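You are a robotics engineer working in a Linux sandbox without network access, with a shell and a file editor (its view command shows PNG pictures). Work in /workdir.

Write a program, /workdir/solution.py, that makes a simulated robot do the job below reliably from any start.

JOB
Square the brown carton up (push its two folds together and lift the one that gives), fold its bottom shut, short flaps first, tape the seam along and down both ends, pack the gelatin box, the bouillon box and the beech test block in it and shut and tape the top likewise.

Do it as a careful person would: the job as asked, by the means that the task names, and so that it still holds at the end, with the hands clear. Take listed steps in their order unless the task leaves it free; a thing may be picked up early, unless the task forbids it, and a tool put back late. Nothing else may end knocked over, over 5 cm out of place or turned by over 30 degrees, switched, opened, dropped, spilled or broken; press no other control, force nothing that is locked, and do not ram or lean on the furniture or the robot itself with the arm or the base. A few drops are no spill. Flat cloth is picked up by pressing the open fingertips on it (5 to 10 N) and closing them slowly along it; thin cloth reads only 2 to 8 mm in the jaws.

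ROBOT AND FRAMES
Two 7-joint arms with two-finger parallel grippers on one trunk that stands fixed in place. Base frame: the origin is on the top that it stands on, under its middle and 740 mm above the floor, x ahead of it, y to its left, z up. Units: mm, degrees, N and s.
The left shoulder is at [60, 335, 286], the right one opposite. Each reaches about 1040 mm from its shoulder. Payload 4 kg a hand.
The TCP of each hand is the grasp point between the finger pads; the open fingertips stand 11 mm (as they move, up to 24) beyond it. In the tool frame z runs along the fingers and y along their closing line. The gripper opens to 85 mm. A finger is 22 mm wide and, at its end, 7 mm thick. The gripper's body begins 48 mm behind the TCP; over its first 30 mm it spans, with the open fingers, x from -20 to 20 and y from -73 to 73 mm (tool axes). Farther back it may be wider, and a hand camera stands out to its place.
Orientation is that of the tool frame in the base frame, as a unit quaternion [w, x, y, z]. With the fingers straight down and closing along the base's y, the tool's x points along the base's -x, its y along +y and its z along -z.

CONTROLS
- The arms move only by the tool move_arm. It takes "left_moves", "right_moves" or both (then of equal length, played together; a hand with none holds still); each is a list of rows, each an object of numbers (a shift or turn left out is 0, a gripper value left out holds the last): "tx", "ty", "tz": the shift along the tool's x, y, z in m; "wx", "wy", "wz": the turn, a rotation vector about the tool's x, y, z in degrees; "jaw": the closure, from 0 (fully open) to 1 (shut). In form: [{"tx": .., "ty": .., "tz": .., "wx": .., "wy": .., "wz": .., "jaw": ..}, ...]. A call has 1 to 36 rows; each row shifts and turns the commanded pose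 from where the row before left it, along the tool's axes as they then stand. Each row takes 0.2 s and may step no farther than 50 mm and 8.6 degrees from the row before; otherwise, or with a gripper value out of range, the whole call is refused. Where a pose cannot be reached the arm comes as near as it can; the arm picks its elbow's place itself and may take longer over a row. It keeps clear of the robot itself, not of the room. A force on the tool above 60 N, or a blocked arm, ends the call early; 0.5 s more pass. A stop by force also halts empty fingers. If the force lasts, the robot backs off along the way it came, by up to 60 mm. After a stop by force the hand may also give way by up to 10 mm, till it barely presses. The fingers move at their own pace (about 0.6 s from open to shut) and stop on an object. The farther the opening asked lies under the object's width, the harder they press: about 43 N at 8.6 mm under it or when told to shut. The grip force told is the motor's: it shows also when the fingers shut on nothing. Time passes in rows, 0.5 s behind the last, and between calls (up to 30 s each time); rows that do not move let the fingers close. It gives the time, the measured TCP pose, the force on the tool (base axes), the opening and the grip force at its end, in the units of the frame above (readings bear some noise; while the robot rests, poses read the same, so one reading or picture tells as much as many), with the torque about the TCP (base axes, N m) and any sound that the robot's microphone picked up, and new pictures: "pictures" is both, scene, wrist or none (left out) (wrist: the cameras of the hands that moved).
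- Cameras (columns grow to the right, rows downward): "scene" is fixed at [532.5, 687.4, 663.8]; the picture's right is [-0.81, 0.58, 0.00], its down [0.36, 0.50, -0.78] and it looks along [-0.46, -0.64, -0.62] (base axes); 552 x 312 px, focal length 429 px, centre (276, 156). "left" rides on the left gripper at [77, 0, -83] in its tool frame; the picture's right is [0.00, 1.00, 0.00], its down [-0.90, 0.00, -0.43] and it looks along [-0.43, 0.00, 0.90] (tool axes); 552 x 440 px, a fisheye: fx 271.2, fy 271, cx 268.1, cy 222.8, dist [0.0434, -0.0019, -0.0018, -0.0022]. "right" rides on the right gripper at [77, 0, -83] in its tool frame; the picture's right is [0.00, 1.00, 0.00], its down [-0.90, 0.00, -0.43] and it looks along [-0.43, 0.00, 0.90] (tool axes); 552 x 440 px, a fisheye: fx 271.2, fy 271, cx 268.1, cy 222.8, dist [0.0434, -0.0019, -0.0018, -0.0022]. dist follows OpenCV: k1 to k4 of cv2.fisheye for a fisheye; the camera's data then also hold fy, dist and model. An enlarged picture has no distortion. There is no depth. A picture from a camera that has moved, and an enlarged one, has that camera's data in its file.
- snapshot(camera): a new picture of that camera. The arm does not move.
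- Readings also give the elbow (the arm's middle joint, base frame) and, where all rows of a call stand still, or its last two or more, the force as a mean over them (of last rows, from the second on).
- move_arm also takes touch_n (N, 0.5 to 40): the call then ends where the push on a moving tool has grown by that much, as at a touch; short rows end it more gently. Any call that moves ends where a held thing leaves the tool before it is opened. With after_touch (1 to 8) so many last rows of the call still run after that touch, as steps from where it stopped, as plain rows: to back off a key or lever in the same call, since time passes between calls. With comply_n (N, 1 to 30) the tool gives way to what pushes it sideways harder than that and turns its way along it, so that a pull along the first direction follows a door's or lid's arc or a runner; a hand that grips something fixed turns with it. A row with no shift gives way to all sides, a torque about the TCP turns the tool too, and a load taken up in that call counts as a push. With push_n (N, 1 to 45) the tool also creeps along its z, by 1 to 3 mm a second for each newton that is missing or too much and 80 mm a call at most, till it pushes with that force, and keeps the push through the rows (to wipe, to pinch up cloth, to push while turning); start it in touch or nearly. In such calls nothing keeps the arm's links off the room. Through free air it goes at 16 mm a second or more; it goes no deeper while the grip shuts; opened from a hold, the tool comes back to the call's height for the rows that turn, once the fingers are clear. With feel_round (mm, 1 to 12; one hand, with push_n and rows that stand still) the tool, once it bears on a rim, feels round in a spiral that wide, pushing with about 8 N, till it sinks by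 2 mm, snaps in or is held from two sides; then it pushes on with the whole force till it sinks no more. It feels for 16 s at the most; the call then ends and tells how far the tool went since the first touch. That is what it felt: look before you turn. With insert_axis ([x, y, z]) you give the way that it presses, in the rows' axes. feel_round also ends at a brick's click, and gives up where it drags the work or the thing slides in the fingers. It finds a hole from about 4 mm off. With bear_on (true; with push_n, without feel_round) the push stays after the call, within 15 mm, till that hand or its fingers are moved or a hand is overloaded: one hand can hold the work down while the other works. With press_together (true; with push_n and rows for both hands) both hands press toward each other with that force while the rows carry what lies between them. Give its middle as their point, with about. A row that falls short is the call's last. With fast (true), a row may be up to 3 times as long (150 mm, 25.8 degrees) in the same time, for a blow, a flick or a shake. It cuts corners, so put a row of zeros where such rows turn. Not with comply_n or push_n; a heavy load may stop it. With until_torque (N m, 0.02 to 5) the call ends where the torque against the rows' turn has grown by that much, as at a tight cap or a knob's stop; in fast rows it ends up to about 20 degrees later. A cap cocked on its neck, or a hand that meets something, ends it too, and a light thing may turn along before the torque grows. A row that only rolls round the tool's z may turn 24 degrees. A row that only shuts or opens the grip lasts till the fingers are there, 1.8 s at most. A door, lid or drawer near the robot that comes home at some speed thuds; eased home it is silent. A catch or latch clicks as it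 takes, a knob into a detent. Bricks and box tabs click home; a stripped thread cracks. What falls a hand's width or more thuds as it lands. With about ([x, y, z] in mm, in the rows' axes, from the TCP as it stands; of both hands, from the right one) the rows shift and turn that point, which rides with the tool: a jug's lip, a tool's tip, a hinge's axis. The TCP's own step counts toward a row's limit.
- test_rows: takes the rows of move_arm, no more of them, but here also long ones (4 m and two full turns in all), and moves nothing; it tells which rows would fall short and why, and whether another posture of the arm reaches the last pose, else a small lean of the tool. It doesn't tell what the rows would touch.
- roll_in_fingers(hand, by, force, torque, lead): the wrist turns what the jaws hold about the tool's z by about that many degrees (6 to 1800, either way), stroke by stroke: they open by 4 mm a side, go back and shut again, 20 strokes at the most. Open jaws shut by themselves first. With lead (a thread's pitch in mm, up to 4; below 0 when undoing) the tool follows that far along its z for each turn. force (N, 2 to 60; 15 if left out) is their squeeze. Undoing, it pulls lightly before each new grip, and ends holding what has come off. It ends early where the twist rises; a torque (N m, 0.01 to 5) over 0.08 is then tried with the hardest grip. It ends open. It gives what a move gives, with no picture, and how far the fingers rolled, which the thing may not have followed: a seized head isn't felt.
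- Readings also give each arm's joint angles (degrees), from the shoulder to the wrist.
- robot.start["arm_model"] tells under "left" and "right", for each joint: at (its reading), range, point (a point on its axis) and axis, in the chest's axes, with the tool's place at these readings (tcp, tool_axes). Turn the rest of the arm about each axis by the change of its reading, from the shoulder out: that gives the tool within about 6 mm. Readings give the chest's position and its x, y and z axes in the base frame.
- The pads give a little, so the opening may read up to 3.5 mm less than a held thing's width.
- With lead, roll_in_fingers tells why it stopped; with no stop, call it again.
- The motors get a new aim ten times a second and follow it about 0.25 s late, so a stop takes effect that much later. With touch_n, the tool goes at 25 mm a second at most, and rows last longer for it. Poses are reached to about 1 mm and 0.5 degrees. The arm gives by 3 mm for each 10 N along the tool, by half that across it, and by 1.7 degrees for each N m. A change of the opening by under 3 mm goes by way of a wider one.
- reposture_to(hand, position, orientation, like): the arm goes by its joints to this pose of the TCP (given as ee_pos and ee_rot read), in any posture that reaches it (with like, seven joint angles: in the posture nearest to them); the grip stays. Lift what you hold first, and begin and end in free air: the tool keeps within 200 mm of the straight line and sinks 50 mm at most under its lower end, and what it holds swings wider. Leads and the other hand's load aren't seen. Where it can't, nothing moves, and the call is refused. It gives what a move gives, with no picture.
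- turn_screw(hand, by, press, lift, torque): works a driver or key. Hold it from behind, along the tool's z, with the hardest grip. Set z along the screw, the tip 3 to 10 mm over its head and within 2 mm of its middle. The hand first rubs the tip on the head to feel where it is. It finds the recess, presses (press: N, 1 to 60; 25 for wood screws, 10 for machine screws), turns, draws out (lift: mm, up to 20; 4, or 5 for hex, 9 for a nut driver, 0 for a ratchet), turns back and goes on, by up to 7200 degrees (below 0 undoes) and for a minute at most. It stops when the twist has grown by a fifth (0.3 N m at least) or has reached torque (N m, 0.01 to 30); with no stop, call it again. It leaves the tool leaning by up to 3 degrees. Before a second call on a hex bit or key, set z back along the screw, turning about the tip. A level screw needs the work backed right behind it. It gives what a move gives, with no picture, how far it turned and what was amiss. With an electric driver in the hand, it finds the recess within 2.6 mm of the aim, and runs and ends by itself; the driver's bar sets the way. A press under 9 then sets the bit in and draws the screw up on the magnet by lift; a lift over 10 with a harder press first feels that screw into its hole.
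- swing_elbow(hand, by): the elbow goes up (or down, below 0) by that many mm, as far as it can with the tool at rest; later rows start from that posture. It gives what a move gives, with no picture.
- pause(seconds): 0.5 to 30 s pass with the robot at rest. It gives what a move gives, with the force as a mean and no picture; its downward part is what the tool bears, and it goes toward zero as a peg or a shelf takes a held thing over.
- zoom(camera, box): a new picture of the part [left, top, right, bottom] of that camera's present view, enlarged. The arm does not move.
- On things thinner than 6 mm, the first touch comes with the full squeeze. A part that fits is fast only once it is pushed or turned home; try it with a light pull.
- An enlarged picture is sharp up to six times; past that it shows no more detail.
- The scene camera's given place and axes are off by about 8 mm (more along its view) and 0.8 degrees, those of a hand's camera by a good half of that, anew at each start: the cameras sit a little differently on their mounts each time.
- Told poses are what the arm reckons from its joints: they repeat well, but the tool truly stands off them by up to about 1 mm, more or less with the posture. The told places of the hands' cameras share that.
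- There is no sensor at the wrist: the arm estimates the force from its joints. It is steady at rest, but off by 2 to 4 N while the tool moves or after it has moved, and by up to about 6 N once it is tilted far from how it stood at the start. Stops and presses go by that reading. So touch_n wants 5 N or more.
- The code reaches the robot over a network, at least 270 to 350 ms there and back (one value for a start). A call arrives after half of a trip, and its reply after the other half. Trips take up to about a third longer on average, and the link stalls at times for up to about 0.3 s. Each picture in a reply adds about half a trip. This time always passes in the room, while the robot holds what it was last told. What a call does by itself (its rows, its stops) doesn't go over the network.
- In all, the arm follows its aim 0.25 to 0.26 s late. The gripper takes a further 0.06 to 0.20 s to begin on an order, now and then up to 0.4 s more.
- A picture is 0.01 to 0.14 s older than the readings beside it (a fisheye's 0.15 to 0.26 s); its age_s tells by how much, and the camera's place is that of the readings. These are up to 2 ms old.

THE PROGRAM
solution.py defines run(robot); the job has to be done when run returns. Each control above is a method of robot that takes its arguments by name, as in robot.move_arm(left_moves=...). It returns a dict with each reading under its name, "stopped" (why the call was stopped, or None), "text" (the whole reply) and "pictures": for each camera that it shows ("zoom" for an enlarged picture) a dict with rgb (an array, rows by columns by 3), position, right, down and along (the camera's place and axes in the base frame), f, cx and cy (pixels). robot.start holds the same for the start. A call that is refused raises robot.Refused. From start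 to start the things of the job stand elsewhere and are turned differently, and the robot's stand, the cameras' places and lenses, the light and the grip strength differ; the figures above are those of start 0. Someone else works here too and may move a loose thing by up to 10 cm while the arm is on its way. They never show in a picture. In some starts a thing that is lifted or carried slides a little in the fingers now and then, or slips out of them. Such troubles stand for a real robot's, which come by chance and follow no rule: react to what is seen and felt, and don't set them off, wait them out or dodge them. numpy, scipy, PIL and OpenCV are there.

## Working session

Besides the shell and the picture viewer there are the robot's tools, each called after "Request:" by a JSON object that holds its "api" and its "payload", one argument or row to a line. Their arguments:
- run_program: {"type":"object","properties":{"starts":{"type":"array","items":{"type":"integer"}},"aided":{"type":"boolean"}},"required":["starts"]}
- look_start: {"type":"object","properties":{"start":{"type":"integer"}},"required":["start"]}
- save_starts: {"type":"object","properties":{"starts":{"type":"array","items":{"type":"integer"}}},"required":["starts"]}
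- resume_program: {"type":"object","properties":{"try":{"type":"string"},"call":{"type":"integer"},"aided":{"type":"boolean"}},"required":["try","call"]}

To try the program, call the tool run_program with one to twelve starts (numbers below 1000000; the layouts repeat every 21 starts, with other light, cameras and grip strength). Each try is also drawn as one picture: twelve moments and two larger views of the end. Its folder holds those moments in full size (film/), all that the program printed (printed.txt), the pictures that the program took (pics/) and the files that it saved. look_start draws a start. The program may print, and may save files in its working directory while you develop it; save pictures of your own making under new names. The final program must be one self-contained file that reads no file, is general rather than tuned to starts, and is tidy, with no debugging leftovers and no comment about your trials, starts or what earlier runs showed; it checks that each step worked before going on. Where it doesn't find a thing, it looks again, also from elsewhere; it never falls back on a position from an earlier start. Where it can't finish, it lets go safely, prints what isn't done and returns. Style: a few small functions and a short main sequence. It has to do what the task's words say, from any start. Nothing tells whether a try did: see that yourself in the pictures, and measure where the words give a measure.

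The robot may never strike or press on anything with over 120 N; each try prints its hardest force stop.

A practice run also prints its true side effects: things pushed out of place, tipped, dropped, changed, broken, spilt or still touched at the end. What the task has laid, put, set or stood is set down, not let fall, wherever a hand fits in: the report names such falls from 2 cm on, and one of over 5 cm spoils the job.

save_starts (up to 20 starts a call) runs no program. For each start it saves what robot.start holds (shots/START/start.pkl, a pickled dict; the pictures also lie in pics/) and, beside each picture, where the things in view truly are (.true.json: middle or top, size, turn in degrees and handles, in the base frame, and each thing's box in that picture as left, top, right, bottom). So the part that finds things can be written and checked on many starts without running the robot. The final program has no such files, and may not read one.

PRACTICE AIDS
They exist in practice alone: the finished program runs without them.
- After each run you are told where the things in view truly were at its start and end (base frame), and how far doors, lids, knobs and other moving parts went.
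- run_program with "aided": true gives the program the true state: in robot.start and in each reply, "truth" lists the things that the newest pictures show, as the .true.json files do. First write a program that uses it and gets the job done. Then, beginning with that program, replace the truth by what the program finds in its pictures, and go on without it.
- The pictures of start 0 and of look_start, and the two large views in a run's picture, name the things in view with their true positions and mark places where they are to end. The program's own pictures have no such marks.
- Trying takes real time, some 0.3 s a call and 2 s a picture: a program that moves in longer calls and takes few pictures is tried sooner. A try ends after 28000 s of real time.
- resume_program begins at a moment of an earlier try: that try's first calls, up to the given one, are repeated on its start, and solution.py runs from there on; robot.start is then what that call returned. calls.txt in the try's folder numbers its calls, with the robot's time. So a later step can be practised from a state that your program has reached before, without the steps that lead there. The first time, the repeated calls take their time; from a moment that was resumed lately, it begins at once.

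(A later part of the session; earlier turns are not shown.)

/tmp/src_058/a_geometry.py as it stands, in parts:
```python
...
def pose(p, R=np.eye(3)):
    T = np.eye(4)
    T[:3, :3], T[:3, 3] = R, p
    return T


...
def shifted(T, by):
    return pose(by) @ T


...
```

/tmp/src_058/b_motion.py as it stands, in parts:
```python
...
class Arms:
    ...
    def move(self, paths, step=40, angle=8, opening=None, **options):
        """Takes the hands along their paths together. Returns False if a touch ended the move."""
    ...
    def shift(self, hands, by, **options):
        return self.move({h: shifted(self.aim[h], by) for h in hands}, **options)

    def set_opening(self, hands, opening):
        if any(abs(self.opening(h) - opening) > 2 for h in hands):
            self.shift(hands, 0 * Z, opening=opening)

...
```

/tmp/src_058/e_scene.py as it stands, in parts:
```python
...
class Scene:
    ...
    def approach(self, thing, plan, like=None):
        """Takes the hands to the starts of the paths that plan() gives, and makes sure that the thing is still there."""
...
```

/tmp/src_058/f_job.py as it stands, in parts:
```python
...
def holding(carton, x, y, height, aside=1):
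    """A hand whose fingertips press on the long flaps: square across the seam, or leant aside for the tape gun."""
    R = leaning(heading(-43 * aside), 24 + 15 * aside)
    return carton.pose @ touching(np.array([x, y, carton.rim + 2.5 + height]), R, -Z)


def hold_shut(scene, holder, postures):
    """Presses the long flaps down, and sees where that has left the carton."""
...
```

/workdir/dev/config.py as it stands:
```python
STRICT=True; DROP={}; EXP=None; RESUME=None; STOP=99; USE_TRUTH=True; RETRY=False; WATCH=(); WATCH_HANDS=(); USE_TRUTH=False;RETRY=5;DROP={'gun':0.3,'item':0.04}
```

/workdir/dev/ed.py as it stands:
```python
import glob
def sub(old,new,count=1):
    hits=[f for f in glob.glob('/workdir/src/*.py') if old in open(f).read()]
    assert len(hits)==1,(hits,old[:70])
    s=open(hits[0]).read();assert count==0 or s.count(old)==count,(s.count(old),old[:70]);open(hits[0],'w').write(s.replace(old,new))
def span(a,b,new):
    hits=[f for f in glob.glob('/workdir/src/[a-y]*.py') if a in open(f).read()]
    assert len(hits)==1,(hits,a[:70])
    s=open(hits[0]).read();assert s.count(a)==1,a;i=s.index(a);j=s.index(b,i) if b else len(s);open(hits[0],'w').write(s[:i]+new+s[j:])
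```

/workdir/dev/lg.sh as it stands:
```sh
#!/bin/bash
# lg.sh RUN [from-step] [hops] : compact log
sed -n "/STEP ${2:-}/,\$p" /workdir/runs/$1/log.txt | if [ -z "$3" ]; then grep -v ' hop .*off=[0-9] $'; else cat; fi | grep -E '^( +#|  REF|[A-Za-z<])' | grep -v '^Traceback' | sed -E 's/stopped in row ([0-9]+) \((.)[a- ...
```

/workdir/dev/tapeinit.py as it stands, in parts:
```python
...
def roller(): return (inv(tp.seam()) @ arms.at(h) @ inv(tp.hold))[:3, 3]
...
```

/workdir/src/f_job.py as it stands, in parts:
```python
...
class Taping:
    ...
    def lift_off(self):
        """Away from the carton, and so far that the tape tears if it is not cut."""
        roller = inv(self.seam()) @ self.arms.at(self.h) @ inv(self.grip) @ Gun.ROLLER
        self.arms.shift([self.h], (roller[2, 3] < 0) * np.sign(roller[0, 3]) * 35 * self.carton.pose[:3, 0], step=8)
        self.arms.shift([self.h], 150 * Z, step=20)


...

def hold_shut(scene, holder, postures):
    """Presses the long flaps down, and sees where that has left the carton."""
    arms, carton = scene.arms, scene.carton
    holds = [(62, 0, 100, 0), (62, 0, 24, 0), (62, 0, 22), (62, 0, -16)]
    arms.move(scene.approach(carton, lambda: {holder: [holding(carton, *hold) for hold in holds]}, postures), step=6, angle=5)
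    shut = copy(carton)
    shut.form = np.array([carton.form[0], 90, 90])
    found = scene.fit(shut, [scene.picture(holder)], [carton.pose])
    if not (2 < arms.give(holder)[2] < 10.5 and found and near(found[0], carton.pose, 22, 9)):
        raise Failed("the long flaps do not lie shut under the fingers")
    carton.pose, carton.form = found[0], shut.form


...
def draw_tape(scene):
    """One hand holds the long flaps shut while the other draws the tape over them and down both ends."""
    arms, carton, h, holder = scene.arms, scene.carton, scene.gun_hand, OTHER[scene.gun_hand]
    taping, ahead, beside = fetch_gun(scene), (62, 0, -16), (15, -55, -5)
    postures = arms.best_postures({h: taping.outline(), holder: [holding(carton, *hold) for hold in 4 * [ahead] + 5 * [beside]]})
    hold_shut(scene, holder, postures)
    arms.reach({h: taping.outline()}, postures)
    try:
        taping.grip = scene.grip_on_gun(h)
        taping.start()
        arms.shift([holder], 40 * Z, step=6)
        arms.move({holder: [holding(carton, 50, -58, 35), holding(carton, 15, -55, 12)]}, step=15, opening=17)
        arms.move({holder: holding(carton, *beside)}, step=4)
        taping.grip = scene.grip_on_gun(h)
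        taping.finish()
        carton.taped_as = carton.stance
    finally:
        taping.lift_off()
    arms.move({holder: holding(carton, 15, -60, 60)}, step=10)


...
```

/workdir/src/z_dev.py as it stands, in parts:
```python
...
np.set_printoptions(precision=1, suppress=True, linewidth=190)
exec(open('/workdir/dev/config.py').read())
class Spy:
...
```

```bash
cd /workdir; diff <(sed -n '/^def holding/,/^def look_at_end/p' /tmp/src_057/f_job.py) <(sed -n '/^def holding/,/^def look_at_end/p' src/f_job.py); dev/lg.sh 058_start48 10 | grep -m1 -B4 MISHAP; for r in 058_start32 058_start56 058_start34; do echo $r; dev/lg.sh $r 10 | grep -m1 -B60 MISHAP | grep -E -B1 'GRIP|MISHAP|TAPED' | grep -v '^--'| cut -c1-130; done; grep -h -m1 'out of reach' runs/058_start{34,31,36}/log.txt
```

```text
10c10
<     holds = [(62, 0, 100, 0), (62, 0, 46, 0), (62, 0, 44), (62, 0, -16)]
---
>     holds = [(62, 0, 100, 0), (62, 0, 24, 0), (62, 0, 22), (62, 0, -16)]
15c15
<     if not (2 < arms.give(holder)[2] < 13 and found and near(found[0], carton.pose, 22, 9)):
---
>     if not (2 < arms.give(holder)[2] < 10.5 and found and near(found[0], carton.pose, 22, 9)):
 #207 t=647 l[154.3 529.5 31.3] F[0 0 3] w=22.1/21
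 #209 t=650 l[154.7 530.3 142.2] F[0 0 -4] w=22.1/20
see carton [211] q=[0.98, -0.06] at [245. -89.5] 0.0 [89.2 90. 44.5] ERR [1.3 -0.5] -1.0 true [89.2 87.8 44.4]
 #212 t=663 r[311.7 -93.9 194.2] F[-2 3 14] w=86.8/1
MISHAP the long flaps do not lie shut under the fingers. tape_seam draw_tape hold_shut
058_start32
 #178 t=570 r[309.9 -94.6 194.5] F[0 0 14] w=86.8/4
GRIP roller moved [0.1 -0.2 0.9] tip -0.6 true centre [85.8 17.1 30.1]
 #196 t=607 r[258.3 -153.3 203.8] F[0 -1 14] w=16.9/0
GRIP roller moved [-0.8 0.6 -0.7] tip 0.5 true centre [86.9 17.4 28.5]
 #211 t=643 r[349.7 -420.1 379.8] F[-1 -1 1] w=85.3/0
GRIP roller moved [0.6 -1. 0.9] tip -0.4 true centre [86.7 17.4 28.8]
see carton [225, 228] q=[0.92, 0.01] at [244.5 -84.5] -8.0 [91.8 90. 84.5] ERR [0.4 -2.] -0.0 true [91.8 90. 90.2]
TAPED -1 225 False
MISHAP the tape does not lie along the seam and down both ends. tape_seam
058_start56
 #205 t=631 l[225.9 2.5 195.] F[-2 0 14] w=86.8/3
GRIP roller moved [1.2 -1. -2.9] tip 1.2 true centre [87.1 18.2 27.]
 #231 t=698 l[152.1 35.6 203.4] F[-4 2 13] w=17.2/0
GRIP roller moved [0.5 0.6 -0.3] tip 0.2 true centre [87.4 18. 26.8]
 #241 t=721 r[241.3 -201.1 458.3] F[-1 1 -3] w=22.1/35
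MISHAP the roller does not bear on the carton. tape_seam draw_tape finish press
058_start34
 #232 t=733 r[310. -91.7 194.5] F[2 4 14] w=86.9/4
GRIP roller moved [0. 0.2 -19.3] tip 5.3 true centre [85.7 17.2 29.]
 #254 t=783 r[265.4 -156.8 204.2] F[0 4 10] w=16.3/0
GRIP roller moved [0.5 0.2 -0.8] tip -0.1 true centre [84.6 17.2 29.]
 #264 t=813 l[515.4 -96.1 432.9] F[0 1 -3] w=22.1/33 left hand out of reach, approached as far as the arm can: row 8 (row 8: joint
MISHAP a move ended early (out of reach). tape_seam draw_tape lift_off shift move
  #264 t=813 l[515.4 -96.1 432.9] F[ 0  1 -3] w=22.1/33 left hand out of reach, approached as far as the arm can: row 8 (row 8: joint 4, 6 at its  heard: rip, snap
  #41 t=142 l[  28.7 -178.3  134.7] F[-2  2 -1] w=51.3/11 left hand out of reach, approached as far as the arm can: row 1 (row 1: the arm would meet
  #169 t=535 r[382.2  21.5 305.7] F[1 1 1] w=44.8/0 right hand out of reach, approached as far as the arm can: row 2 (row 2: the arm would mee
```

```bash
cd /workdir; cat > /tmp/e.py <<'E'
import sys;sys.path.insert(0,'/workdir/dev')
from ed import *
span('''def hold_shut(''','''    shut = copy(carton)''','''def hold_shut(scene, holder, postures):
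    """Presses the long flaps down, and sees where that has left the carton.

    The fingers come together before the hand leans aside, or they would turn the carton with them.
    """
    arms, carton = scene.arms, scene.carton
    holds = [(62, 0, 100, 0), (62, 0, -2, 0), (62, 0, -5, 0), (62, 0, -5, 0.5), (62, 0, -6)]
    path = scene.approach(carton, lambda: {holder: [holding(carton, *hold) for hold in holds]}, postures)[holder]
    arms.move({holder: path[:2]}, step=6)
    arms.set_opening([holder], 36)
    arms.move({holder: path[2:]}, step=6, angle=5)
''')
sub('(62, 0, -16), (15, -55, -5)','(62, 0, -6), (15, -55, -5)')
sub('''        self.arms.shift([self.h], (roller[2, 3] < 0) * np.sign(roller[0, 3]) * 35 * self.carton.pose[:3, 0], step=8)
        self.arms.shift([self.h], 150 * Z, step=20)
''','''        out = (roller[2, 3] < 0) * np.sign(roller[0, 3]) * self.carton.pose[:3, 0]
        self.arms.move({self.h: [shifted(self.arms.aim[self.h], by) for by in (30 * out, 30 * out + 75 * Z, 150 * Z - 20 * out)]}, step=12)
''')
E
python3 /tmp/e.py; dev/lg.sh 058_start56 10 | sed -n '/#231/,/#241/p' | cut -c1-90 | sed 's/ w=.*\/[0-9]*//' | tr '\n' ' '; grep 'see carton' runs/058_start56/log.txt | sed -n '12,18p' | grep -o 'at .*' | cut -c1-70 | tail -3; echo; dev/lg.sh 058_start48 9 | grep -m4 'see carton' | cut -c1-120; dev/lg.sh 058_start58 1 1| grep -m1 -B3 MISHAP | cut -c1-130; grep -m1 MISHAP runs/058_start58/log.txt | rev | cut -c1-100 | rev; dev/lg.sh 058_start36 8 1| grep -m1 -B6 -A5 MISHAP | cut -c1-110
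```

```text
 #231 t=698 l[152.1 35.6 203.4] F[-4 2 13] GRIP roller moved [0.5 0.6 -0.3] tip 0.2 true centre [87.4 18. 26.8]  #233 t=703 r[217.5 -9.1 410.6] F[-2 -1 8]  #234 t=708 r[229.1 -109.6 387.4] F[-2 2 5]  #235 t=713 r[240. -199.9 343.] F[-1 1 -2]  #236 t=714 r[239.7 -200.4 333.1] F[-1 1 -3]  #237 t=715 r[240.6 -199.5 324.5] F[-1 2 -3]  #238 t=716 r[240.1 -199.8 316.] F[-1 2 -2]  #239 t=718 r[240.3 -199.5 307.6] F[-1 1 -3]  #240 t=719 r[240.4 -199.5 307.6] F[-1 1 -3]  #241 t=721 r[241.3 -201.1 458.3] F[-1 1 -3] at [229.  76.] -89.0 [89.  90.  44.5] ERR [-3.2 -1.9] 0.0 true form [8
at [205.  49.] -142.2 [91. 90. 55.] ERR [ 2.7 -2. ] -0.3 true form [90
at [205.  49.] -142.2 [91. 90. 55.] ERR [ 2.7 -2. ] -0.3 true form [90

see carton [182, 183] q=[0.93, -0.24] at [238.5 -88.] -1.5 [82.8 0. 2.] ERR [-3.2 -0.6] -1.5 true [84.1 0.3 0.6]
see carton [191, 192] q=[0.96, -0.01] at [241.5 -87.] 0.5 [88.2 90. 2.] ERR [-2.3 0.] -0.5 true [89.1 87. 0.5]
see carton [197, 199] q=[0.96, 0.01] at [243.5 -91.] 0.5 [87.8 90. 45.] ERR [-0.2 -2.] -0.5 true [89.2 87.8 44.4]
see carton [211] q=[0.98, -0.06] at [245. -89.5] 0.0 [89.2 90. 44.5] ERR [1.3 -0.5] -1.0 true [89.2 87.8 44.4]
 #65 t=229 hop r[-264 157 523] q=[94 1 -41 105 -100 -22 -40] off=7 
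 #66 t=233 hop r[-389 -58 653] q=[124 -14 -21 106 -48 3 -79] off=47 stopped (right hand): the force on the tool passed its limit a
 #67 t=236 hop r[-264 156 523] q=[105 1 -29 105 -100 -21 -41] off=12 [94. 1. -41. 105. -100. -22. -40.]
MISHAP a move ended early (stopped (right hand): the force on the tool passed its limit at 66 N (the readings are from after the s
 #166 t=530 hop r[378 -4 305] q=[2 45 -78 74 30 92 -4] off=3 
 REFUSED right [383. 24. 310.] [11. 49. -84. 70. 45. 100. 9.] 
 #167 t=532 hop r[380 9 307] q=[6 46 -79 72 36 94 4] off=4 
 REFUSED right [383. 24. 310.] [11. 49. -84. 70. 45. 100. 9.] 
 #168 t=534 r[383.5 21.2 309.2] F[0 0 0] w=44.8/0
 #169 t=535 r[382.2 21.5 305.7] F[1 1 1] w=44.8/0 right hand out of reach, approached as far as the arm can: r
MISHAP a move ended early (out of reach). slide_to_site feel move
 #170 t=536 l[299. 63.5 442.6] F[0 2 -1] w=84.4/0 left hand out of reach, approached as far as the arm can: ro
 #171 t=537 r[382.3 21.4 305.9] F[1 1 0] w=44.8/0
 #172 t=540 hop l[267 152 409] q=[-22 7 -89 91 24 100 -101] off=3 
 #173 t=544 hop l[350 420 380] q=[-93 20 -99 93 20 91 -52] off=2 
 #174 t=550 hop r[350 -420 380] q=[-96 16 -98 93 16 89 -47] off=2 bash: rev: command not found
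bash: rev: command not found
```

```bash
cd /workdir; wc -l src/*; ls; ls dev; cat dev/mk.sh; ls runs 2>/dev/null | tail -20
```

```text
  137 src/a_geometry.py
  420 src/b_motion.py
  114 src/c_vision.py
  121 src/d_things.py
  247 src/e_scene.py
  654 src/f_job.py
   80 src/g_main.py
  141 src/z_dev.py
 1914 total
__pycache__
dev
pics
runs
shots
solution.py
src
start0
__pycache__
all.sh
carry.py
cases.py
config.py
data.py
dry.py
dry2.py
ed.py
exp1.py
grip.py
hand.png
holds.py
lg.sh
lib.py
maps.py
marg.py
mk.sh
mm.sh
park.py
plan.py
prog.py
resurvey.py
sheet.py
showmaps.py
steps.py
taped.py
tapeinit.py
topview.py
v.py
#!/bin/bash
# mk.sh 'RESUME=..;STOP=..'  -> development build
cd /workdir; echo "STRICT=True; DROP={}; EXP=None; RESUME=None; STOP=99; USE_TRUTH=True; RETRY=False; WATCH=(); WATCH_HANDS=(); $1" > dev/config.py; cat src/*.py > solution.py; python3 -m py_compile solution.py
057_start27
057_start28
057_start30
057_start33
057_start35
057_start37
057_start39
057_start40
058_start24
058_start29
058_start31
058_start32
058_start34
058_start36
058_start44
058_start48
058_start49
058_start51
058_start56
058_start58
```

```bash
cd /workdir; cat src/a_geometry.py src/b_motion.py
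```

```text
"""Squares up a flat carton, tapes its bottom, packs three things in it and tapes its top.

Lengths are in mm, angles in degrees, forces in N. A pose is a 4 x 4 matrix in the base frame.
"""
import itertools
import re
from contextlib import suppress
from copy import copy
from functools import partial

import cv2
import numpy as np
from scipy.optimize import least_squares
from scipy.spatial.transform import Rotation

X, Y, Z = np.eye(3)
inv, norm = np.linalg.inv, np.linalg.norm
HANDS = ("left", "right")
OTHER = {"left": "right", "right": "left"}
SIDE = {"left": 1, "right": -1}


class Failed(Exception):
    """A step did not work."""


# ---------------------------------------------------------------- geometry

def sin(angle):
    return np.sin(np.radians(angle))


def cos(angle):
    return np.cos(np.radians(angle))


def unit(v):
    return np.asarray(v, float) / norm(v, axis=-1, keepdims=True)


def heading(angle):
    return X * cos(angle) + Y * sin(angle)


def bearing(v):
    return np.degrees(np.arctan2(v[1], v[0]))


def turn(axis, angle):
    return Rotation.from_rotvec(unit(axis) * angle, degrees=True).as_matrix()


def turn_of(R):
    return Rotation.from_matrix(R).as_rotvec(degrees=True)


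def pose(p, R=np.eye(3)):
    T = np.eye(4)
    T[:3, :3], T[:3, 3] = R, p
    return T


def lying_at(x, y, yaw):
    return pose([x, y, 0], turn(Z, yaw))


def axes(z, x):
    """The rotation with this z axis whose x axis is nearest to x."""
    y = unit(np.cross(z, x))
    return np.column_stack([np.cross(y, unit(z)), y, unit(z)])


def leaning(out, lean):
    """A hand that points down and has its wrist and its camera leant toward out."""
    return axes(-Z * cos(lean) - out * sin(lean), out)


def shifted(T, by):
    return pose(by) @ T


def carried(T, points):
    """Points, or balls (points with a radius), taken from the frame T to the frame that T is in."""
    moved = points[..., :3] @ T[..., :3, :3].swapaxes(-1, -2) + T[..., None, :3, 3]
    rest = np.broadcast_to(points[..., 3:], moved.shape[:-1] + (points.shape[-1] - 3,))
    return np.concatenate([moved, rest], -1)


def apart(A, B):
    """Distance and angle between two poses."""
    return norm(A[:3, 3] - B[:3, 3]), norm(turn_of(A[:3, :3].T @ B[:3, :3]))


def near(A, B, distance, angle):
    return np.less(apart(A, B), (distance, angle)).all()


def between(A, B, share):
    R = Rotation.from_rotvec(turn_of(A[:3, :3].T @ B[:3, :3]) * share, degrees=True).as_matrix()
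    return pose(A[:3, 3] + (B[:3, 3] - A[:3, 3]) * share, A[:3, :3] @ R)


def subdivided(paths, step, angle):
    """Equally long paths, cut alike into pieces no longer than step and angle."""
    out = [[path[0]] for path in paths]
    for i in range(1, len(paths[0])):
        longest = np.max([apart(path[i - 1], path[i]) for path in paths], 0) / (step, angle)
        n = max(1, int(np.ceil(longest.max() - 1e-6)))
        for path, fine in zip(paths, out):
            fine += [between(path[i - 1], path[i], (k + 1) / n) for k in range(n)]
    return out


def spanning(T, low, high):
    """The box between two corners in the frame T."""
    return T @ pose(np.add(low, high) / 2), np.abs(np.subtract(high, low)) / 2


def within(points, box, margin=0):
    """Which points lie over or under a level box."""
    T, half = box
    return (np.abs(carried(inv(T), points))[..., :2] < half[:2] + margin).all(-1)


def ball_gap(A, B):
    """The least gap between two sets of balls."""
    a, b = A[..., :3], B[..., :3]
    squares = (a * a).sum(-1)[..., None] + (b * b).sum(-1)[..., None, :] - 2 * a @ b.swapaxes(-1, -2)
    return ((np.sqrt(np.abs(squares)) - B[..., None, :, 3]).min(-1) - A[..., 3]).min(-1)


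def box_gap(balls, T, half):
    """The least gap between a set of balls and a box."""
    d = np.abs((balls[..., :3] - T[:3, 3]) @ T[:3, :3]) - half
    return (norm(np.maximum(d, 0), axis=-1) + np.minimum(d.max(-1), 0) - balls[..., 3]).min(-1)


# ---------------------------------------------------------------- arms

FOOT = {h: np.array([[60, 330 * SIDE[h], z, 50.0] for z in range(25, 250, 50)]) for h in HANDS}
MAST = [[(80 - z) / 8, 0, z, 24 if z < 850 else 90] for z in range(110, 1100, 40)]
TRUNK = np.vstack([[0, 0, 15, 55], [40, 0, 72, 34], [0, 0, 72, 34], [-50, 0, 72, 38], MAST, *FOOT.values()])
GUARD = np.array([[-60, 0, -110, 54.0]])         # the robot keeps this ball at a hand's back off the other arm's foot
FINGERTIPS = np.array([[x, y, 23.7] for x in (11, -11) for y in (5, -5)])


def hand_balls(opening):
    """Balls that cover a hand, in its tool frame."""
    y, s = opening / 2 + 6, opening / 85
    half = np.array([[0, y, 12 - 13 * s, 11], [0, y + 8, -18 - 13 * s, 17],
                     [0, 42 + 12 * s, -62 - 5 * s, 20], [57, 26, -152, 24]])
    body = [[0, 0, -72, 25], [0, 0, -120, 42], [-40, 0, -100, 22], [80, 0, -100, 20],
            [0, 0, -170, 40], [0, 0, -215, 40], [0, 0, -260, 48]]
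    return np.vstack([half, half * [1, -1, 1, 1], body])


def touching(point, R, direction):
    """The tool pose at which the fingertips, coming along direction, just touch point."""
    corners = FINGERTIPS @ R.T
    reach = corners @ direction
    return pose(point - corners[reach > reach.max() - 0.01].mean(0), R)


class Chain:
    """Kinematics of one arm, for many postures at once."""

    def __init__(self, model, chest):
        self.zero = np.array(model["at"])
        self.low, self.high = np.array(model["range"], float).T
        self.low[3] += 10                                       # the robot refuses a straight elbow
        self.points, self.axes = np.array(model["point"]) + chest, unit(model["axis"])
        tool_axes = np.array(model["tool_axes"])
        self.tool = pose(model["tcp"] + chest, axes(tool_axes[2], tool_axes[0]))
        self.cross = np.array([np.cross(np.eye(3), axis) for axis in self.axes])

    def forward(self, q):
        """Tool poses, joint points and joint axes."""
        angle = (q - self.zero).T[..., None, None]
        cross, points = self.cross[:, None], self.points[:, None, :, None]
        M = np.tile(np.eye(4), (7, len(q), 1, 1))
        M[..., :3, :3] += sin(angle) * cross + (1 - cos(angle)) * (cross @ cross)
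        M[..., :3, 3:] = points - M[..., :3, :3] @ points
        M = np.array(list(itertools.accumulate(M, np.matmul)))
        points = (M[..., :3, :3] @ points + M[..., :3, 3:])[..., 0]
        directions = (M[..., :3, :3] @ self.axes[:, None, :, None])[..., 0]
        return M[-1] @ self.tool, points.swapaxes(0, 1), directions.swapaxes(0, 1)

    def solve(self, T, q, rounds):
        """The postures that q settle into for the pose T, and which of them reach it."""
        for _ in range(rounds):
            F, points, directions = self.forward(q)
            twist = np.radians(turn_of(T[:3, :3] @ F[:, :3, :3].swapaxes(1, 2)))
            error = np.hstack([T[:3, 3] - F[:, :3, 3], 200 * twist])
            size = norm(error, axis=1)
            if size.max() < 0.3:
                break
            J = np.concatenate([np.cross(directions, F[:, None, :3, 3] - points), 200 * directions], 2)
            error *= 120 / np.maximum(size, 120)[:, None]
            change = J @ np.linalg.solve(J.swapaxes(1, 2) @ J + 100 * np.eye(6), error[..., None])
            q = np.clip(q + np.degrees(change[..., 0]), self.low, self.high)
        return q, size < 1

    def follow(self, path, q):
        """The runs of postures (run, step, joint) that follow the whole path from near q."""
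        runs = np.zeros((len(q), 0, 7))
        for i, T in enumerate(path):
            q, good = self.solve(T, q, 6 if i else 40)
            q, runs = q[good], np.concatenate([runs, q[:, None]], 1)[good]
            if not len(q):
                break
        return runs

    def balls(self, q, hand):
        """Balls that cover the upper arm (7), the forearm (5) and the hand."""
        T, points, _ = self.forward(q)
        centres = np.concatenate([np.linspace(points[:, 1], points[:, 3], 7, axis=1),
                                  np.linspace(points[:, 3], points[:, 5], 6, axis=1)[:, 1:]], 1)
        radii = np.tile([62, 55, 50, 48, 48, 55, 62, 55, 45, 42, 42, 52], (len(q), 1))
        return np.concatenate([np.dstack([centres, radii]), carried(T, hand)], 1)


def merit(ease, room):
    return ease + 10 * np.sqrt(np.clip(room, 0, 80)) + 10 * np.minimum(room, 0)


def route(start, goal, free, low, high, chance):
    """A chain of postures with free straight ways between them, by two random trees. It is empty if they never meet."""
    def grow(tree, target):
        branch = min(tree, key=lambda b: norm(b[-1] - target))
        for q in np.linspace(branch[-1], target, int(np.abs(target - branch[-1]).max() / 20) + 2)[1:]:
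            if not free(branch[-1], q):
                break
            branch = branch + [q]
            tree.append(branch)
        return branch

    trees = [[start]], [[goal]]
    for k in range(1500):
        target = start + (goal - start) * chance.rand() + chance.randn(7) * (10 + k / 5)
        one = grow(trees[k % 2], np.clip(target, low, high))
        two = grow(trees[1 - k % 2], one[-1])
        if np.allclose(one[-1], two[-1]):
            return two + one[::-1] if k % 2 else one + two[::-1]
    return []


def way_out(chain, q, shifts, free):
    """Postures that take the hand through these shifts from where q has it, as far as that is free."""
    T = chain.forward(q[None])[0][0]
    yield q
    for shift in shifts:
        (further,), (reached,) = chain.solve(shifted(T, shift), q[None], 10)
        if not reached or not free(q, further):
            return
        yield (q := further)


def shortened(way, free):
    if len(way) < 3:
        return way
    farthest = next(i for i in range(len(way) - 1, 0, -1) if i == 1 or free(way[0], way[i]))
    return [way[0], *shortened(way[farthest:], free)]


def eased(way, cost, free, chance):
    """The way cut into short stretches, whose ends are then moved one by one to where they cost less."""
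    way = [way[0], *(q for a, b in zip(way, way[1:]) for q in np.linspace(a, b, int(np.abs(a - b).max() / 30) + 2)[1:])]
    for i in 30 * list(range(1, len(way) - 1)):
        before, now, after = way[i - 1:i + 2]
        trials = now + chance.randn(60, 7) * np.linspace(0, 8, 60)[:, None]
        order = np.argsort(cost(np.vstack([np.linspace(before, trials, 4), np.linspace(trials, after, 4)])))
        way[i] = next((q for q in trials[order[:min(order.argmin(), 4)]] if free(before, q) and free(q, after)), now)
    return way


class Arms:
    """Moves the two arms and keeps them clear of the robot, the room and the things."""

    def __init__(self, robot):
        self.robot, self.reply = robot, robot.start
        chest = np.array(robot.start["chest position"])
        self.chain = {h: Chain(robot.start["arm_model"][h], chest) for h in HANDS}
        self.aim = {h: self.at(h) for h in HANDS}
        self.held, self.furniture, self.things, self.bench = {}, [], [], None
        self.chance = np.random.RandomState(0)

    def at(self, h):
        w, *xyz = self.reply[h + "_ee_rot"]
        return pose(self.reply[h + "_ee_pos"], Rotation.from_quat([*xyz, w]).as_matrix())

    def joints(self, h):
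        return np.array(self.reply[h + "_joint angles"])

    def opening(self, h):
        return self.reply[h + "_grip_width"]

    def give(self, h):
        """How far the hand is pushed off its aim."""
        return self.at(h)[:3, 3] - self.aim[h][:3, 3]

    def move(self, paths, step=40, angle=8, opening=None, **options):
        """Takes the hands along their paths together. Returns False if a touch ended the move."""
        hands = list(paths)
        rest = subdivided([[self.aim[h], *np.reshape(paths[h], (-1, 4, 4))] for h in hands], step, angle)
        while len(rest[0]) > 1:
            rest = subdivided([[self.aim[h]] + path[1:] for h, path in zip(hands, rest)], 45, 8.3)
            rows = {h + "_moves": [self.row(A, B, opening) for A, B in zip(path, path[1:37])]
                    for h, path in zip(hands, rest)}
            self.reply = self.robot.move_arm(**rows, **options)
            why = self.reply["stopped"] or ("out of reach" if "out of reach" in self.reply["text"] else "")
            row = re.search(r"in row (\d+)", why)
            done = int(row[1]) - 1 if row else min(36, len(rest[0]) - 1) - bool(why)
            rest = [path[done:] for path in rest]
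            for h, path in zip(hands, rest):
                self.aim[h] = self.at(h) if why else path[0]
                if "as was asked" in why:
                    way, got = (T[:3, 3] - path[0][:3, 3] for T in (path[1], self.at(h)))
                    self.aim[h] = between(path[0], path[1], got @ way / (way @ way + 1e-9))
                self.check_hold(h)
            if "as was asked" in why:
                return False
            if why and "left the tool" not in why:
                raise Failed(f"a move ended early ({why})")
        return True

    @staticmethod
    def row(A, B, opening):
        D = inv(A) @ B
        row = dict(zip(("tx", "ty", "tz", "wx", "wy", "wz"), np.r_[D[:3, 3] / 1000, turn_of(D[:3, :3])].tolist()))
        return row if opening is None else {**row, "jaw": float(1 - opening / 85)}

    def feel(self, paths, **options):
        """Moves slowly where the way should be free, and gives up at a touch."""
        if not self.move(paths, step=15, touch_n=14, **options):
            raise Failed("a hand met something on its way")

    def shift(self, hands, by, **options):
        return self.move({h: shifted(self.aim[h], by) for h in hands}, **options)

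    def set_opening(self, hands, opening):
        if any(abs(self.opening(h) - opening) > 2 for h in hands):
            self.shift(hands, 0 * Z, opening=opening)

    def close_gently(self, h, width):
        """Closes on a thing in short steps, so that the fingers neither strike nor crush it."""
        for opening in width + 3.6 - 3.2 * np.arange(4):
            self.move({h: [self.aim[h]] * 4}, opening=opening)

    def grips(self, h):
        return self.opening(h) > 12 and self.reply[h + "_finger_force"] > 2.5

    def check_hold(self, h):
        if h in self.held and not self.grips(h):
            thing, grip = self.held.pop(h)
            T = self.at(h) @ inv(grip)
            thing.pose, thing.fell = lying_at(*T[:2, 3], bearing(T[:3, 0])), True
            raise Failed(f"the {thing.name} left the fingers")

    def body(self, h, opening=None):
        """Balls that cover a hand and what it holds."""
        balls = hand_balls(self.opening(h) if opening is None else opening)
        if h in self.held:
            thing, grip = self.held[h]
            balls = np.vstack([balls, carried(inv(grip), thing.balls())])
        return balls

    def balls(self, h):
        return self.chain[h].balls(self.joints(h)[None], self.body(h))[0]

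    def standing(self):
        """The things that are known to stand on the bench."""
        lifted = [thing for thing, _ in self.held.values()]
        return [thing for thing in self.things if thing not in lifted and thing.pose is not None]

    def room(self, balls):
        return min(ball_gap(balls, TRUNK), *(box_gap(balls, *box) for box in self.furniture))

    def clearance(self, h, q, at_work=False, in_step=False):
        """For each posture, the room to what stands still, from the links to the furniture, and to the other arm.

        A hand at work may touch things, and an arm that moves in step with this one is judged elsewhere.
        """
        balls = self.chain[h].balls(q, self.body(h))
        shy = balls[:, :12] if at_work else balls
        still = [(shy[..., 2] - shy[..., 3]).min(1), ball_gap(balls[:, 3:], TRUNK),
                 ball_gap(balls[:, 11:], balls[:, :4]), ball_gap(balls[:, 12:24], balls[:, 4:9]),
                 *(box_gap(balls[:, 1:], *box) for box in self.furniture),
                 *(box_gap(shy[:, 1:], *thing.box()) for thing in self.standing())]
        kinds = [np.min(still, 0), np.min([box_gap(balls[:, 5:12], *box) for box in self.furniture], 0)]
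        return np.column_stack(kinds if in_step else kinds + [ball_gap(balls[:, 3:], self.balls(OTHER[h]))])

    def swing(self, h, A, B):
        """Poses that lead from A to B round the front of the shoulder."""
        def turned(T, angle):
            return pose(shoulder, turn(Z, angle)) @ shifted(T, -shoulder)

        shoulder = self.chain[h].points[1]
        angle = bearing(B[:3, 3] - shoulder) - bearing(A[:3, 3] - shoulder)
        return [turned(between(A, turned(B, -angle), share), angle * share) for share in np.linspace(0, 1, 9)]

    def over_bench(self, h, A, B):
        """Poses that lead a load from A to B. The way from behind the arm's foot goes between that and the mast."""
        behind = [SIDE[h] * bearing(T[:3, 3] - self.chain[h].points[1]) > 105 for T in (A, B)]
        gate = [pose([x, 165 * SIDE[h], 240], leaning(X, 0)) for x in (-130, 130)]
        return self.swing(h, A, B) if behind[0] == behind[1] else subdivided([[A, *gate[::1 if behind[0] else -1], B]], 60, 15)[0]

    def lead_in(self, h, T):
        """The present posture and, if the arm can swing from it to T, the postures on that way."""
        now, way = self.joints(h), self.over_bench if h in self.held else self.swing
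        return [now, *self.chain[h].follow(way(h, self.aim[h], T), now[None]).reshape(-1, 7)]

    def ways(self, h, path, in_step, count):
        """The better ways of following the path, each as its ease, its room, its first posture and its balls."""
        chain, now, chance = self.chain[h], self.lead_in(h, path[0])[-1], np.random.RandomState(0)
        seeds = np.vstack([now, now + chance.randn(15, 7) * 25, chance.uniform(chain.low, chain.high, (count, 7)) * 0.8])
        runs = chain.follow(path, seeds)
        if not len(runs):
            return []
        play, bend = np.minimum(runs - chain.low, chain.high - runs).min(1), np.abs(runs[..., [1, 5]]).min((1, 2))
        ease = (8 * np.sqrt(np.minimum(play, 30)).sum(1) + np.minimum(bend, 20)
                - (0.6 if h in self.held else 0.12) * np.abs(runs[:, 0] - now).max(1))
        some = runs[:, np.linspace(0, len(path) - 1, min(len(path), 13)).astype(int)]
        room = self.clearance(h, some.reshape(-1, 7), True, in_step).reshape(len(runs), -1).min(1)
        return [(ease[i], room[i], runs[i, 0], chain.balls(some[i], self.body(h))) for i in np.argsort(-merit(ease, room))[:25]]

    def postures(self, paths, least_room=-10, count=300):
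        """The best postures from which one arm, or both in step, can follow these paths, or None."""
        choices, fine = [], subdivided(list(paths.values()), 40, 10)
        for ways in itertools.product(*(self.ways(h, path, len(paths) == 2, count) for h, path in zip(paths, fine))):
            ease, rooms, starts, balls = zip(*ways)
            room = min([*rooms, *(ball_gap(arm[:, :12], other).min() for arm, other in itertools.permutations(balls, 2))])
            if room > least_room:
                choices.append((merit(sum(ease), room), dict(zip(paths, starts))))
        return max(choices, key=lambda choice: choice[0])[1] if choices else None

    def can(self, h, path, least_room=8):
        stretch = norm(np.array(path)[:, :3] @ [0, 0, -310, 1] - self.chain[h].points[1], axis=1)
        hand, guard = (carried(np.array(path), balls).reshape(-1, 4) for balls in (self.body(h), GUARD))
        return (250 < stretch.min() and stretch.max() < 725 and ball_gap(guard, FOOT[OTHER[h]]) > 0
                and self.room(hand) > least_room and self.postures({h: path}, least_room, 60) is not None)

    def best_postures(self, paths):
        goals = self.postures(paths)
        if goals is None:
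            raise Failed(f"out of reach for the {' and the '.join(paths)} arm")
        return goals

    def reach(self, paths, like=None):
        """Takes the hands through free air to the starts of their paths, in the best postures or like those given."""
        like = like or self.best_postures(paths)
        goals = {h: self.chain[h].solve(path[0], like[h][None], 40)[0][0] for h, path in paths.items()}
        order = sorted(paths, key=lambda h: -ball_gap(self.chain[h].balls(goals[h][None], self.body(h))[0], self.balls(OTHER[h])))
        if len(order) == 2 and self.clearance(order[0], goals[order[0]][None], True).min() < 0:
            self.withdraw(order[1])
        for h in order:
            self.travel(h, paths[h][0], goals[h])

    def travel(self, h, T, goal):
        """Goes to the pose T in the posture goal, and plans anew where the robot takes another posture on the way."""
        for _ in range(4):
            way = self.free_way(h, T, goal)
            if all(self.glide(h, a, b, T if np.allclose(b, goal) else None) for a, b in zip(way, way[1:])):
                return
        if not near(self.aim[h], T, 1, 1):
            raise Failed(f"the {h} arm finds no way")

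    def hazard(self, h, q):
        """How much is at stake on ways (step, way, joint) if the held thing falls: from high up, tilted or off the bench."""
        (thing, grip), (bench, half) = self.held[h], self.bench
        T = self.chain[h].forward(q.reshape(-1, 7))[0].reshape(*q.shape[:2], 4, 4) @ inv(grip) @ pose(thing.bounds()[0])
        overhang = (np.abs(inv(bench) @ T)[..., :2, 3] - half[:2]).max(-1)
        harm = 0.6 + T[..., 2, 3] / 800 - T[..., 2, 2] / 2 + np.clip(1 + overhang / 120, 0, 1.2)
        steps = norm(np.diff(T[..., :3, 3], axis=0), axis=-1) + 2 * norm(np.diff(q, axis=0), axis=-1)
        return ((harm[1:] + harm[:-1]) * steps).sum(0)

    def free_way(self, h, T, goal, shyness=1.0):
        """Postures from the present one to the goal, with free straight ways between them, if need be narrow ones."""
        chain, ends = self.chain[h], np.array([self.joints(h), goal])
        end_room = np.minimum(self.clearance(h, ends) - 2, 25)
        low, high = np.minimum(chain.low + 3, ends.min(0)), np.maximum(chain.high - 3, ends.max(0))

        def free(a, b, margin=25):
            q = np.linspace(a, b, int(np.abs(a - b).max() / 3) + 2)
            from_ends = (end_room + shyness / 2 * np.abs(q[:, None] - ends).max(2, keepdims=True)).min(1)
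            wanted = np.minimum(from_ends, shyness * np.array([margin, 55, 55]))
            return np.allclose(q, q.clip(low, high)) and (self.clearance(h, q) > wanted).all()

        def length(way):
            q = np.vstack([np.linspace(a, b, 8) for a, b in zip(way, way[1:])])
            return norm(np.diff(chain.forward(q)[0][:, :3, 3], axis=0), axis=1).sum()

        way = shortened([*self.lead_in(h, T), goal], free)
        if not all(free(a, b, 6 if h in self.held else 25) for a, b in zip(way, way[1:])):
            out, back = (list(way_out(chain, q, np.outer(np.arange(40, 340 - z, 40), Z), free))
                         for q, z in zip(ends, chain.forward(ends)[0][:, 2, 3]))
            routes = (route(out[-1], back[-1], free, low, high, self.chance) for _ in range(8 if h in self.held else 3))
            routes = [shortened(out + way + back[::-1], free) for way in itertools.takewhile(len, routes)]
            if not routes and shyness > 0.3:
                return self.free_way(h, T, goal, shyness / 2)
            if not routes:
                raise Failed(f"the {h} arm finds no free way")
            way = min(routes, key=length)
        return eased(way, partial(self.hazard, h), free, self.chance) if h in self.held else way

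    def glide(self, h, a, b, T=None):
        """Goes from one posture to another in hops, or in rows where the robot refuses them. Returns False if it strays."""
        poses = self.chain[h].forward(np.linspace(a, b, 9))[0]
        p, end = poses[:, :3, 3], poses[-1] if T is None else T
        direct = p[:, 2].min() > p[[0, -1], 2].min() - 30 and norm(p - np.linspace(p[0], p[-1], 9), axis=1).max() < 150
        if not (direct and self.hop(h, end, b)):
            if np.abs(a - b).max() > 10:
                return self.glide(h, a, (a + b) / 2) and self.glide(h, (a + b) / 2, b, T)
            self.feel({h: end})
        return np.abs(self.joints(h) - b).max() < 25

    def draw_back(self, h, distance):
        """Draws a hand back along its fingers, as far as the arm has room."""
        def free(a, b):
            before, after = self.clearance(h, np.array([a, b]), True)
            return (after > np.minimum(before - 1, 20)).all()

        shifts = np.outer(np.arange(10, distance + 1, 10), -self.aim[h][:3, 2])
        steps = len(list(way_out(self.chain[h], self.joints(h), shifts, free))) - 1
        self.shift([h], steps * shifts[0], step=10)

    def withdraw(self, h):
        T = pose([350, 420 * SIDE[h], 380], leaning(heading(45 * SIDE[h]), 0))
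        if not near(T, self.aim[h], 5, 5):
            self.reach({h: [T]})

    def rest(self, *hands):
        """Takes those of the hands that are empty out of the way and opens them."""
        hands = [h for h in hands if h not in self.held]
        for h in hands:
            self.withdraw(h)
        self.set_opening(hands, 85)

    def hop(self, h, T, q):
        """Goes to a pose and a posture by the joints, and back if it meets something. Returns False if the robot refuses."""
        before = self.aim[h], self.joints(h)
        try:
            why = self.reposture(h, T, q)
        except self.robot.Refused:
            return False
        if why:
            self.reposture(h, *before)
            raise Failed(f"a move ended early ({why})")
        return True

    def reposture(self, h, T, q):
        *xyz, w = Rotation.from_matrix(T[:3, :3]).as_quat().tolist()
        self.reply = self.robot.reposture_to(hand=h, position=T[:3, 3].tolist(), orientation=[w, *xyz], like=q.tolist())
        self.aim[h] = self.at(h) if self.reply["stopped"] else T
        self.check_hold(h)
        return self.reply["stopped"]
```

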